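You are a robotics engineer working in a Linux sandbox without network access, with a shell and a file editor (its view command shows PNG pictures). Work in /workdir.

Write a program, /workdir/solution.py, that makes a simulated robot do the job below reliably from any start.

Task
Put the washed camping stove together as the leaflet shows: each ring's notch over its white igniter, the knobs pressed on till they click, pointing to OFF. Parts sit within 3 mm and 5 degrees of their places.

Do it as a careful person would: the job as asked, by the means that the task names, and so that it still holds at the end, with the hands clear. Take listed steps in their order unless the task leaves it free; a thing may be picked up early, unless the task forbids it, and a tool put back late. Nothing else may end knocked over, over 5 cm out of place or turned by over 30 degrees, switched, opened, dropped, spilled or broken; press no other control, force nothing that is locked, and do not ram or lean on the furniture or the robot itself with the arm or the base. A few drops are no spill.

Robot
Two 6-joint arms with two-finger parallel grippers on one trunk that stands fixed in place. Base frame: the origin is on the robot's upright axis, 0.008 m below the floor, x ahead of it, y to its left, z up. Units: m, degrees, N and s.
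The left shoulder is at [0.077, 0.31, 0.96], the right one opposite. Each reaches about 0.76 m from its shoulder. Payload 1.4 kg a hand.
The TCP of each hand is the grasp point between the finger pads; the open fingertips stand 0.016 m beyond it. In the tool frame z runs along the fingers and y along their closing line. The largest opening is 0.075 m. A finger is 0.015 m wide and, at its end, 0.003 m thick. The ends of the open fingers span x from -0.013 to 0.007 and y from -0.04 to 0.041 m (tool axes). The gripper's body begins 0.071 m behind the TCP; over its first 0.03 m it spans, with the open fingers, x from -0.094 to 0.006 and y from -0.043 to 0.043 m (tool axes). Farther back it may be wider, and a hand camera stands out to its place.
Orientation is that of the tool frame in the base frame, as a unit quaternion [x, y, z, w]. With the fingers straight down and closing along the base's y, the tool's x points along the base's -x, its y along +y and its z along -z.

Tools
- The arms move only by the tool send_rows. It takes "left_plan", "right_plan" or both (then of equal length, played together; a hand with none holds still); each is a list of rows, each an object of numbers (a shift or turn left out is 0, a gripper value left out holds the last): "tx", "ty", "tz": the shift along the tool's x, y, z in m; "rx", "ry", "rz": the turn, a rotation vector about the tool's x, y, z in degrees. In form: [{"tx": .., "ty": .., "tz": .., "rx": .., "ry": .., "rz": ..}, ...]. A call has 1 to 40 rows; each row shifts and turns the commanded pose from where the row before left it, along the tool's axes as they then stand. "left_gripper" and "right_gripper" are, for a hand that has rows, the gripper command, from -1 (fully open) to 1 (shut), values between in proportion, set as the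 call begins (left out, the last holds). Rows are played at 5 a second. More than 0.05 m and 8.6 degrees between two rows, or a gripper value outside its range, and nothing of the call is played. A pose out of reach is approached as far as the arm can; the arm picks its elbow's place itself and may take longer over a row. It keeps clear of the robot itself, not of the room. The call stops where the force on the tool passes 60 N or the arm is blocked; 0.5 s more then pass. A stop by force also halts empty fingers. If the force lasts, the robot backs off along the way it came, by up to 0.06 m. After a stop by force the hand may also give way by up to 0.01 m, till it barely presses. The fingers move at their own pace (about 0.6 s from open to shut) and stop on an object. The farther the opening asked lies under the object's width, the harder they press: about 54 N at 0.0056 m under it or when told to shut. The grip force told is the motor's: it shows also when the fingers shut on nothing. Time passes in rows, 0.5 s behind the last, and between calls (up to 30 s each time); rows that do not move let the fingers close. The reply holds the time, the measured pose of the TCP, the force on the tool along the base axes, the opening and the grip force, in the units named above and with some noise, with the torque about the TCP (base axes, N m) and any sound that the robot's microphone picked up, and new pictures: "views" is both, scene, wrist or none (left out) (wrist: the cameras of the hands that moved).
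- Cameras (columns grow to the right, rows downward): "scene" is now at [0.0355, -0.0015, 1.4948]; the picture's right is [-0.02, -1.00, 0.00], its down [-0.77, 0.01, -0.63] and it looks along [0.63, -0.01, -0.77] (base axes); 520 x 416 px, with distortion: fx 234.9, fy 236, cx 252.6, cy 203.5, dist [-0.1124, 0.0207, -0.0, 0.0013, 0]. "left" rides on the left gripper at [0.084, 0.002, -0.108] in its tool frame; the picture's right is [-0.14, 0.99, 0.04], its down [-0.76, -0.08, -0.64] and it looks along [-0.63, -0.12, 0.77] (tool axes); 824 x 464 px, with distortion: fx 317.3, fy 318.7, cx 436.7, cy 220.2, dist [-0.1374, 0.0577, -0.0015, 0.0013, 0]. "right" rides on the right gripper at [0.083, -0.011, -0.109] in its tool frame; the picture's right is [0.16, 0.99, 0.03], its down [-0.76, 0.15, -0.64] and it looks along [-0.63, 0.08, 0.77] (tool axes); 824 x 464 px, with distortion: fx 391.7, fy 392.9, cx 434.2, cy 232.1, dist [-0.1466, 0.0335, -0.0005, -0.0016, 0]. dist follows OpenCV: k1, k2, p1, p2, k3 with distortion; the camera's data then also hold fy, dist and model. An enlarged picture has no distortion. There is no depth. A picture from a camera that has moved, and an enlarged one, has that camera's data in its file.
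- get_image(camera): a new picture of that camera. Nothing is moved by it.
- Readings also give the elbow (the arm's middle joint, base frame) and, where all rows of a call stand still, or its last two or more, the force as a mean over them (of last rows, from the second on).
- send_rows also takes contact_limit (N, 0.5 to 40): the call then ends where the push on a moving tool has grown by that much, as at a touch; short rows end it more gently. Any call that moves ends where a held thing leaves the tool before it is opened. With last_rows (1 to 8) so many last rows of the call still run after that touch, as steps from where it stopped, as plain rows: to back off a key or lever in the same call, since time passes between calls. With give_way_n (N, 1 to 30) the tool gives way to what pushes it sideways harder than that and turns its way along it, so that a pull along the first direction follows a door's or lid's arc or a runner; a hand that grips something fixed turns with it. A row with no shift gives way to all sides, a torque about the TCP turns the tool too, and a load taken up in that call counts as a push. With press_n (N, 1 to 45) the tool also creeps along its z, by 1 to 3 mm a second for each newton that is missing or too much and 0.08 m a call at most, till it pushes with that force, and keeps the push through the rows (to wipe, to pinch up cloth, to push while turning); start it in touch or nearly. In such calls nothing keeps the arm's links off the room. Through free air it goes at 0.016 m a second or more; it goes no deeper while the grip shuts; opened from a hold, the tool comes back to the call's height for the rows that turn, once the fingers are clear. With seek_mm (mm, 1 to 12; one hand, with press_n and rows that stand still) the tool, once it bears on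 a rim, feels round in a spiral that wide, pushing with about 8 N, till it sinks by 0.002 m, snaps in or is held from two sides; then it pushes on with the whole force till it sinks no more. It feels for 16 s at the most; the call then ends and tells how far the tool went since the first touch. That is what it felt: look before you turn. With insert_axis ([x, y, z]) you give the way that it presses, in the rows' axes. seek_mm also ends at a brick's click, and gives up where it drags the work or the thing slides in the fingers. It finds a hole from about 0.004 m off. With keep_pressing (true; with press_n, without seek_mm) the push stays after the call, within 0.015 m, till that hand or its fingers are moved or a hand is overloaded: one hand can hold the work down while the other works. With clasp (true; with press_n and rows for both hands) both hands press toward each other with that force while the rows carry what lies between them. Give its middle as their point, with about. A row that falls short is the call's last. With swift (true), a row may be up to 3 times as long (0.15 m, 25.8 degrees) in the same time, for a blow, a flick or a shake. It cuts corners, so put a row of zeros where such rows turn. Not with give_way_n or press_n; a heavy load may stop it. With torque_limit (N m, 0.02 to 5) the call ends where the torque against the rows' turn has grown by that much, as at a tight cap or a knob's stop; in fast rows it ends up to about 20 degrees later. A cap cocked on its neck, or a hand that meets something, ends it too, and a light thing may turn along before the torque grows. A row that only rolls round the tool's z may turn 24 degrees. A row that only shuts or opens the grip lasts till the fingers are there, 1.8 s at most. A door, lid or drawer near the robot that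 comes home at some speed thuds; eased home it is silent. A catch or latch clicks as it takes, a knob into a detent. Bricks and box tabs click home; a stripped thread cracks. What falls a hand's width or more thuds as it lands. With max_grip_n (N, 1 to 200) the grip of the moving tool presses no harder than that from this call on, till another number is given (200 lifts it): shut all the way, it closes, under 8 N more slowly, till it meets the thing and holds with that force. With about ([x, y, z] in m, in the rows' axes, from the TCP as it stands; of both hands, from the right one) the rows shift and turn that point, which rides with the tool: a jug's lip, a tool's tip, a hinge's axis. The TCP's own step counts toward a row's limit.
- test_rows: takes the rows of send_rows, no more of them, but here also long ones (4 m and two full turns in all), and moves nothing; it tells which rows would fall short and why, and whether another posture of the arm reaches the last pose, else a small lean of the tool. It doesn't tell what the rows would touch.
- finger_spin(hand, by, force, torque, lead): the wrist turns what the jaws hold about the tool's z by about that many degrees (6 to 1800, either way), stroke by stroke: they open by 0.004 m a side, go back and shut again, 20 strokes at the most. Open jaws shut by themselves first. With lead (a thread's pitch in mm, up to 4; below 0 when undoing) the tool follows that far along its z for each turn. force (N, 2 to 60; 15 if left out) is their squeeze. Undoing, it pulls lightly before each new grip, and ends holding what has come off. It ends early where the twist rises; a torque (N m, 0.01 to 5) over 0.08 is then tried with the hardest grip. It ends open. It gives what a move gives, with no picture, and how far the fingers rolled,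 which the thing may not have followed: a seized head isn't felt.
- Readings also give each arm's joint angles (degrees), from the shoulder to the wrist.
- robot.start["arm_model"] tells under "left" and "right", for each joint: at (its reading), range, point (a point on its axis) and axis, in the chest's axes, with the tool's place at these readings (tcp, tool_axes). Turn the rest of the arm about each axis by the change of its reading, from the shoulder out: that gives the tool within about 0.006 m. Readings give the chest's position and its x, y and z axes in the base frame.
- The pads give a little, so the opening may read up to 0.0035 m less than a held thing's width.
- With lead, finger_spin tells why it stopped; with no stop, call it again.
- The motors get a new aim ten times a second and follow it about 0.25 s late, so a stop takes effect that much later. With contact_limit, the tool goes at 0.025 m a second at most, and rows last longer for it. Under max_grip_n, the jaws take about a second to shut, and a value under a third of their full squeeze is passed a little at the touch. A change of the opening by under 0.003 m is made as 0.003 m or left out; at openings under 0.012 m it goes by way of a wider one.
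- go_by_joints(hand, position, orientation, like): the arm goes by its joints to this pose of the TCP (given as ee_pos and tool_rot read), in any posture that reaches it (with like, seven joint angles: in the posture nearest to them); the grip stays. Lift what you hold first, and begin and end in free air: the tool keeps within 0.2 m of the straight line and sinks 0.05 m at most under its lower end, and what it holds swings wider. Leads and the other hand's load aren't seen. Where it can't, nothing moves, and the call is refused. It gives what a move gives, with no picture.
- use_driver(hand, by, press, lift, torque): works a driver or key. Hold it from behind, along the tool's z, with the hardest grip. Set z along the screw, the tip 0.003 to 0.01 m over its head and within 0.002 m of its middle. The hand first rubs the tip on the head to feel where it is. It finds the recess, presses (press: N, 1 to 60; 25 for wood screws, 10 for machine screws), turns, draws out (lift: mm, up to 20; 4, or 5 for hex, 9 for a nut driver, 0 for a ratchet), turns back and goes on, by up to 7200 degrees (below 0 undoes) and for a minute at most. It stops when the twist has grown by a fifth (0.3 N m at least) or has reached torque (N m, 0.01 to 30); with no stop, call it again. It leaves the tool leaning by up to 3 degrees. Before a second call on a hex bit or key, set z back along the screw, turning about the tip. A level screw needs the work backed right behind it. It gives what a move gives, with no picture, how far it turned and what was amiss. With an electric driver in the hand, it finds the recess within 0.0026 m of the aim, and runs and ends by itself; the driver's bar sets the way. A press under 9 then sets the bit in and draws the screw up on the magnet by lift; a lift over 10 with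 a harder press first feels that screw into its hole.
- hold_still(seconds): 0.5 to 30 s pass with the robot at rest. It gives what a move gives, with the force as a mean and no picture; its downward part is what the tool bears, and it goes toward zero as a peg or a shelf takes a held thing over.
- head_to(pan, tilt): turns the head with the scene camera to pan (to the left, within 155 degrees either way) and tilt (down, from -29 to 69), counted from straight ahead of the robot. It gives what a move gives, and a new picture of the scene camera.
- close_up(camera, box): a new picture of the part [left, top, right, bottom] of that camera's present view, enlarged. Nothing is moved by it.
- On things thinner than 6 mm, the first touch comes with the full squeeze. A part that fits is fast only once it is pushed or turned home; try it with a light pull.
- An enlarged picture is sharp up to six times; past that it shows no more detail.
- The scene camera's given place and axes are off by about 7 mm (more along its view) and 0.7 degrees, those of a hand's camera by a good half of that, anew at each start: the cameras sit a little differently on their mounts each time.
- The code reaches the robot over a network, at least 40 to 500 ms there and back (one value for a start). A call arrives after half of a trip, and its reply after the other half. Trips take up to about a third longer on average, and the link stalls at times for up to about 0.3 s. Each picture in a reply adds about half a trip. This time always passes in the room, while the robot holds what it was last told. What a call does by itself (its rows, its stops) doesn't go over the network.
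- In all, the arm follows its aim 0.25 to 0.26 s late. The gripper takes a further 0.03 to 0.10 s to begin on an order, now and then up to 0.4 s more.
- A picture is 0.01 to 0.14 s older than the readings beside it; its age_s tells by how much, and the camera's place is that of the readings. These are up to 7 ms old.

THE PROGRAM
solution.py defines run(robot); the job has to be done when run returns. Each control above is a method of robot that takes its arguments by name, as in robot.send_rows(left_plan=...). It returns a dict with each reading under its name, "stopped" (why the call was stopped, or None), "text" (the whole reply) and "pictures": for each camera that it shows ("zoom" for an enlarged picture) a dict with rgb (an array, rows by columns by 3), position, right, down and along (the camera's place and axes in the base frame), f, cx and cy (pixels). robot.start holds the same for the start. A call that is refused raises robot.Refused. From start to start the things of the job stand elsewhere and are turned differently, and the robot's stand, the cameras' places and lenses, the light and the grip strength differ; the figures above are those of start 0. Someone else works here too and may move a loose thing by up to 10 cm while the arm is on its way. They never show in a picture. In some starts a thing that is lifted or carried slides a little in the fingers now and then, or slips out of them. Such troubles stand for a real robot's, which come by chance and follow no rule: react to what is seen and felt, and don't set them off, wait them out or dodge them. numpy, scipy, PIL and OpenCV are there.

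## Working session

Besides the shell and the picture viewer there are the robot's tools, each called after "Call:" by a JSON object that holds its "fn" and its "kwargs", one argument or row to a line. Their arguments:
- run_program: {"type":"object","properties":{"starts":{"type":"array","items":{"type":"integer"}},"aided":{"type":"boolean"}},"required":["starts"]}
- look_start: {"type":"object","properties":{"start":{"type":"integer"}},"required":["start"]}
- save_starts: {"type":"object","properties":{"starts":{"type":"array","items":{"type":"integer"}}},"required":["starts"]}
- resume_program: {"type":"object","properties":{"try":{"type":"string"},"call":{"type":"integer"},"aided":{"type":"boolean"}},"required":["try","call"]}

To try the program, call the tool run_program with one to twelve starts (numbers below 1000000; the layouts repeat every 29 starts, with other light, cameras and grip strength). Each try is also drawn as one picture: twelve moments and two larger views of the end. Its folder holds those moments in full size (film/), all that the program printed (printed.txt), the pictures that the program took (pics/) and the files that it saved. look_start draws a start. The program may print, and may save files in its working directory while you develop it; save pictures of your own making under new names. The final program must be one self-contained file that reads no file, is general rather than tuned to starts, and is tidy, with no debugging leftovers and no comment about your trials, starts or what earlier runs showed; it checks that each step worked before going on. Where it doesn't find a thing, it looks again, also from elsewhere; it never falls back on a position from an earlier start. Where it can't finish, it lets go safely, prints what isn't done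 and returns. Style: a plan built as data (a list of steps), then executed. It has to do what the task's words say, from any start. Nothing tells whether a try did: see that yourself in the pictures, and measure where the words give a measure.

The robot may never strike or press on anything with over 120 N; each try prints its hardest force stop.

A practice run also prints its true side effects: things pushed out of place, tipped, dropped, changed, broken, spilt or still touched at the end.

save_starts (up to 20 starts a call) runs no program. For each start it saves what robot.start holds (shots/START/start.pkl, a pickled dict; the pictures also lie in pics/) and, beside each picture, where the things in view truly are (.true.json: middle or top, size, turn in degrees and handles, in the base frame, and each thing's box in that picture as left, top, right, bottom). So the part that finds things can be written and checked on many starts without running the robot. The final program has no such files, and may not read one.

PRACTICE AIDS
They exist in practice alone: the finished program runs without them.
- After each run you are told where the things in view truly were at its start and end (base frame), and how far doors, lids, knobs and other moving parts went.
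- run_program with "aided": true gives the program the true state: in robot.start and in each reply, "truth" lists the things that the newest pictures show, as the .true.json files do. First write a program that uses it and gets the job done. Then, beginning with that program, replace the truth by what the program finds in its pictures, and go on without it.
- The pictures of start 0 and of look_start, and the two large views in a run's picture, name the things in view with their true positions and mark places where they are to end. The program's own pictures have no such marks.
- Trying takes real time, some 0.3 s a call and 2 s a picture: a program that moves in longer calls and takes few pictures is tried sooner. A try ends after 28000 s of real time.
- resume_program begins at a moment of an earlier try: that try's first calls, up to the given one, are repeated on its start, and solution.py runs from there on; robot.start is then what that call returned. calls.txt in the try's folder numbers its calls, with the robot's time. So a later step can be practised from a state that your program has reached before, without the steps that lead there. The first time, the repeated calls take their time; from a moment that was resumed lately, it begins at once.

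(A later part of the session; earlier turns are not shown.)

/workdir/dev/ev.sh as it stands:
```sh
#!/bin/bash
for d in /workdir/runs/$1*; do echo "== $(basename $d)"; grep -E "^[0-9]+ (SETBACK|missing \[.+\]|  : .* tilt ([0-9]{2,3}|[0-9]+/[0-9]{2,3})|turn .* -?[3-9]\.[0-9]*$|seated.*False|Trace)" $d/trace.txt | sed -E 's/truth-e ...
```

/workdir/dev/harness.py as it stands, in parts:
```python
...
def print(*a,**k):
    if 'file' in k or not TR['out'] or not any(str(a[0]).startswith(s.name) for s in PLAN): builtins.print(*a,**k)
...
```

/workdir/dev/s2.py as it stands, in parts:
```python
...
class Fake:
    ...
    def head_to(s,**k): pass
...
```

```bash
cd /workdir; cat > solution.py <<'E'
def run(robot):
    seen = {}
    for pan, tilt in ((0, 50), (-10, 45), (20, 40), (-30, 60), (35, 60), (-15, 35), (5, 65), (-25, 45)):
        r = robot.head_to(pan=pan, tilt=tilt)
        truth = r["truth"]
        things = truth if isinstance(truth, list) else sum((v for v in truth.values() if isinstance(v, list)), [])
        for t in things:
            if "ring" in str(t.get("name")) or "camping" in str(t.get("name")):
                seen[t["name"]] = t.get("centre"), t.get("yaw")
    print(seen)
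E
grep -E " (scale|drag|follow) " runs/083_start525/trace.txt | head -40 | cut -c1-150
```

```text
39 scale 1.054 1.056
46 follow [sh 0.91 q 0.81 n 351] (0.1 0.2 0.0 -0.0 -0.0 -0.0)
63 drag 3.513 0.001974
64 drag 2.808 0.006384
65 drag 3.296 0.008408
66 drag 3.39 0.01122
67 drag 3.199 0.0146
68 drag 3.545 0.01691
69 drag 3.819 0.01936
70 drag 3.371 0.02326
71 drag 3.927 0.02515
72 drag 3.069 0.02986
73 drag 3.667 0.03167
74 drag 3.501 0.035
75 drag 3.856 0.03729
76 drag 3.545 0.04091
77 drag 3.605 0.04379
79 drag 3.537 0.001925
80 drag 2.847 0.006306
81 drag 3.552 0.007896
82 drag 2.847 0.01231
93 follow [sh 0.91 q 0.81 n 347] (-18.3 3.3 0.0 -0.0 -0.0 -4.1)
111 drag 1.5 0.007584
112 drag 1.376 0.01083
146 follow [sh 0.90 q 0.79 n 328] (-0.0 -0.0 0.0 -0.0 -0.0 0.0)
201 follow [sh 0.88 q 0.77 n 315] (-1.0 0.0 0.0 -0.0 -0.0 -0.2)
285 follow [sh 0.88 q 0.77 n 307] (-1.0 0.0 0.0 -0.0 -0.0 -0.2)
337 follow [sh 0.88 q 0.77 n 306] (-1.0 0.0 0.0 -0.0 -0.0 -0.2)
396 follow [sh 0.88 q 0.77 n 308] (-1.0 -0.0 0.0 -0.0 -0.0 -0.2)
408 drag 1.5 0.0179
409 drag 0 0.027
444 follow [sh 0.88 q 0.77 n 309] (-1.0 -0.0 0.0 -0.0 -0.0 -0.2)
490 follow [sh 0.86 q 0.75 n 243] (-1.0 -0.1 0.0 -0.0 -0.0 -0.2)
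538 follow [sh 0.80 q 0.67 n 154] (-1.1 -0.1 -0.0 -0.0 0.0 -0.2)
548 drag 3.35 0.0023
549 drag 4.4 0.0032
550 drag 5.35 0.0043
551 drag 6.6 0.0048
552 drag 7.4 0.0062
553 drag 8.55 0.0069
```

Call:
{"fn": "resume_program", "kwargs": {
  "try": "086_start613",
  "call": 812,
  "aided": true
}}

```text
start 613: the program ran to its end; ended at 973 s after 8 calls; force stops 0; side effects: none; picture: runs/087_start613/film.png
truly, at the start (base frame, m): medium burner ring middle [0.334, -0.265, 0.754], turned 37.0 degrees; medium burner cap middle [0.51, 0.167, 0.747], turned 154.0 degrees; pan support middle [0.56, 0.371, 0.764], turned -86.0 degrees; small burner ring middle [0.541, -0.566, 0.754], turned 174.0 degrees; small burner cap middle [0.395, -0.367, 0.747], turned -106.0 degrees; pan support middle [0.727, 0.28, 0.764], turned -175.0 degrees; large burner ring middle [0.41, -0.57, 0.754], turned -110.0 degrees; large burner cap middle [0.448, 0.023, 0.747], turned -166.0 degrees; pan support middle [0.547, -0.441, 0.764], turned 171.0 degrees; stove knob middle [0.586, 0.202, 0.754], turned -48.0 degrees; stove knob middle [0.515, 0.225, 0.754], turned -34.0 degrees; stove knob middle [0.392, -0.19, 0.754], turned -18.0 degrees
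truly, at the end (base frame, m): medium burner cap middle [0.679, 0.049, 0.819], turned 94.0 degrees; pan support middle [0.679, 0.048, 0.815], turned -104.0 degrees; small burner cap middle [0.641, -0.101, 0.819], turned -15.0 degrees; pan support middle [0.642, -0.099, 0.815], turned 166.0 degrees; large burner ring middle [0.605, -0.248, 0.807], turned -104.0 degrees; large burner cap middle [0.605, -0.249, 0.819], turned 179.0 degrees; pan support middle [0.606, -0.249, 0.815], turned 167.0 degrees; stove knob middle [0.527, -0.072, 0.813], turned -103.0 degrees; stove knob middle [0.564, 0.077, 0.813], turned -104.0 degrees; stove knob middle [0.491, -0.22, 0.813], turned -103.0 degrees
{'medium burner ring': ([0.679, 0.049, 0.807], -103.0), 'small burner ring': ([0.642, -0.1, 0.807], -104.0), 'large burner ring': ([0.605, -0.248, 0.807], -104.0)}
```

Call:
{"fn": "resume_program", "kwargs": {
  "try": "086_start612",
  "call": 6,
  "aided": true
}}

```text
start 612: the program ran to its end; ended at 23 s after 8 calls; force stops 0; side effects: none; picture: runs/088_start612/film.png
truly, at the start (base frame, m): medium burner ring middle [0.496, 0.155, 0.744], turned -15.0 degrees; medium burner cap middle [0.449, 0.216, 0.737], turned 50.0 degrees; pan support middle [0.458, 0.541, 0.755], turned -141.0 degrees; small burner ring middle [0.67, -0.283, 0.744], turned 129.0 degrees; small burner cap middle [0.514, 0.049, 0.737], turned -139.0 degrees; pan support middle [0.658, 0.594, 0.755], turned -80.0 degrees; large burner ring middle [0.535, -0.145, 0.744], turned -57.0 degrees; large burner cap middle [0.494, -0.033, 0.737], turned -71.0 degrees; pan support middle [0.738, -0.108, 0.755], turned 65.0 degrees; stove knob middle [0.442, 0.322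, 0.744], turned -29.0 degrees; stove knob middle [0.628, -0.219, 0.744], turned 53.0 degrees; stove knob middle [0.46, 0.062, 0.744], turned 136.0 degrees
truly, at the end (base frame, m): medium burner ring middle [0.496, 0.155, 0.744], turned -15.0 degrees; medium burner cap middle [0.449, 0.216, 0.737], turned 50.0 degrees; pan support middle [0.458, 0.541, 0.755], turned -141.0 degrees; small burner ring middle [0.67, -0.283, 0.744], turned 129.0 degrees; small burner cap middle [0.514, 0.049, 0.737], turned -139.0 degrees; pan support middle [0.658, 0.594, 0.755], turned -80.0 degrees; large burner ring middle [0.535, -0.145, 0.744], turned -57.0 degrees; large burner cap middle [0.494, -0.033, 0.737], turned -71.0 degrees; pan support middle [0.738, -0.108, 0.755], turned 65.0 degrees; stove knob middle [0.442, 0.322, 0.744], turned -29.0 degrees; stove knob middle [0.628, -0.219, 0.744], turned 53.0 degrees; stove knob middle [0.46, 0.062, 0.744], turned 136.0 degrees
{'medium burner ring': ([0.496, 0.155, 0.744], -15.0), 'small burner ring': ([0.67, -0.283, 0.744], 129.0), 'large burner ring': ([0.535, -0.145, 0.744], -57.0)}
```

```bash
cd /workdir; cp dev/final_084.py solution.py; md5sum solution.py
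```

```text
eed9eb08f2bbba972f901b8682269589  solution.py
```

View /workdir/runs/086_start607/film.png

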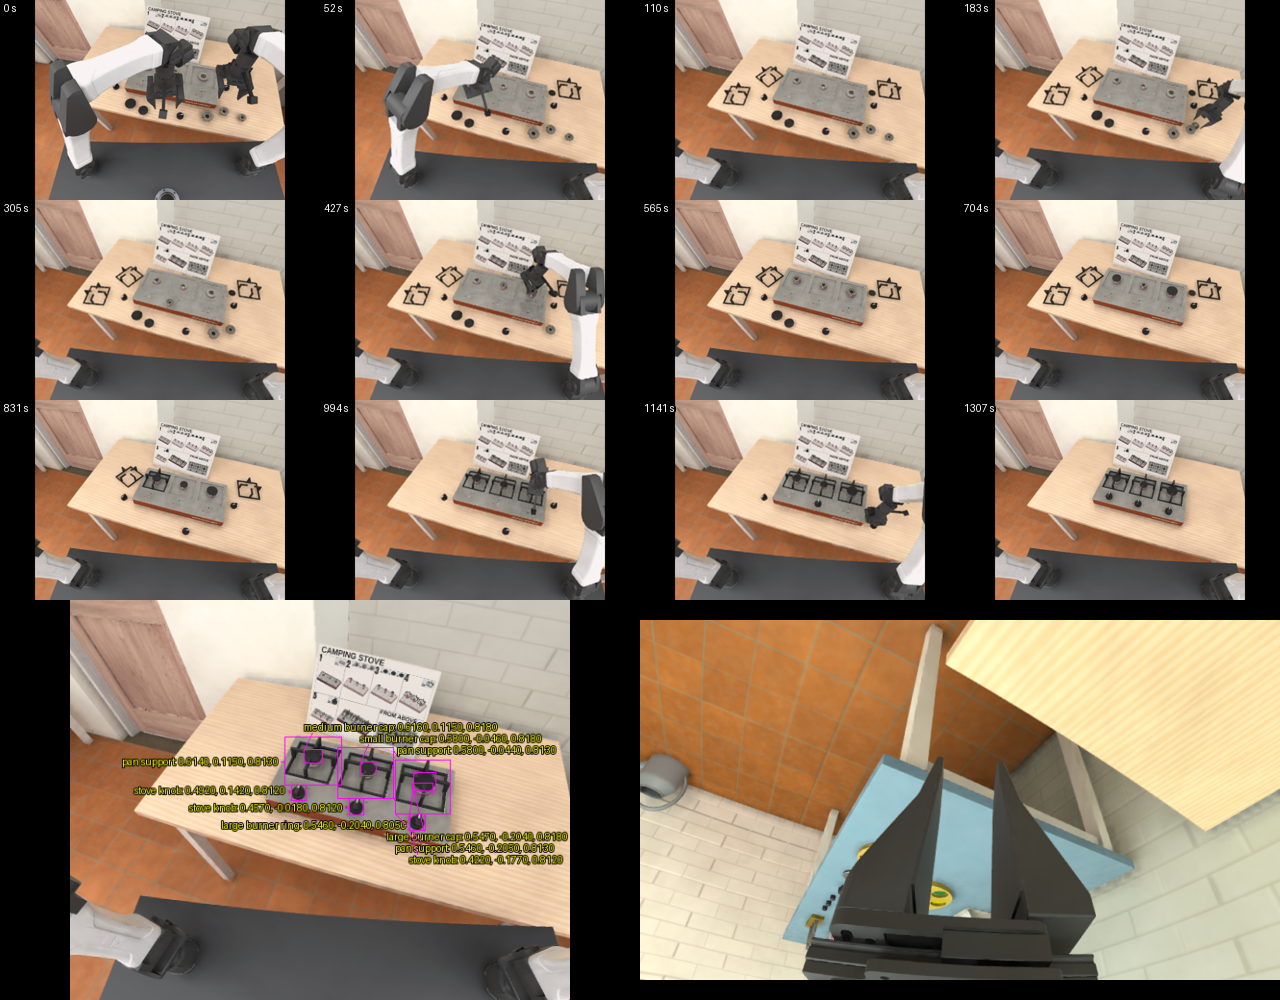

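```bash
cd /workdir; cmp solution.py runs/086_start614/solution.py && echo same-as-tested; grep -cE "truth|open\(|pickle|trace|DEV" solution.py; cat runs/084_*/printed.txt runs/086_*/printed.txt | sed -E 's/row [0-9]+/row N/; s/the (small|medium|large) /the /' | sort | uniq -c | cut -c1-150
```

```text
same-as-tested
0
     20 The stove is put together.
      1 press the knobs on, pointing to OFF: the right arm stopped in row N (right hand): the held thing left the tool; the commanded pose is now the 
      1 put the caps on the rings: the cap is not where it was
      1 seat the rings with their notches over the igniters: the right arm stopped in row N (right hand): the held thing left the tool; the commanded 
      7 seat the rings with their notches over the igniters: the ring is not where it was
      1 set the pan supports into the wells: the fingers have not closed squarely on the support
      1 set the pan supports into the wells: the left arm stopped in row N (left hand): the held thing left the tool; the commanded pose is now the me
      1 set the pan supports into the wells: the right arm stopped in row N (right hand): the held thing left the tool; the commanded pose is now the 
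```

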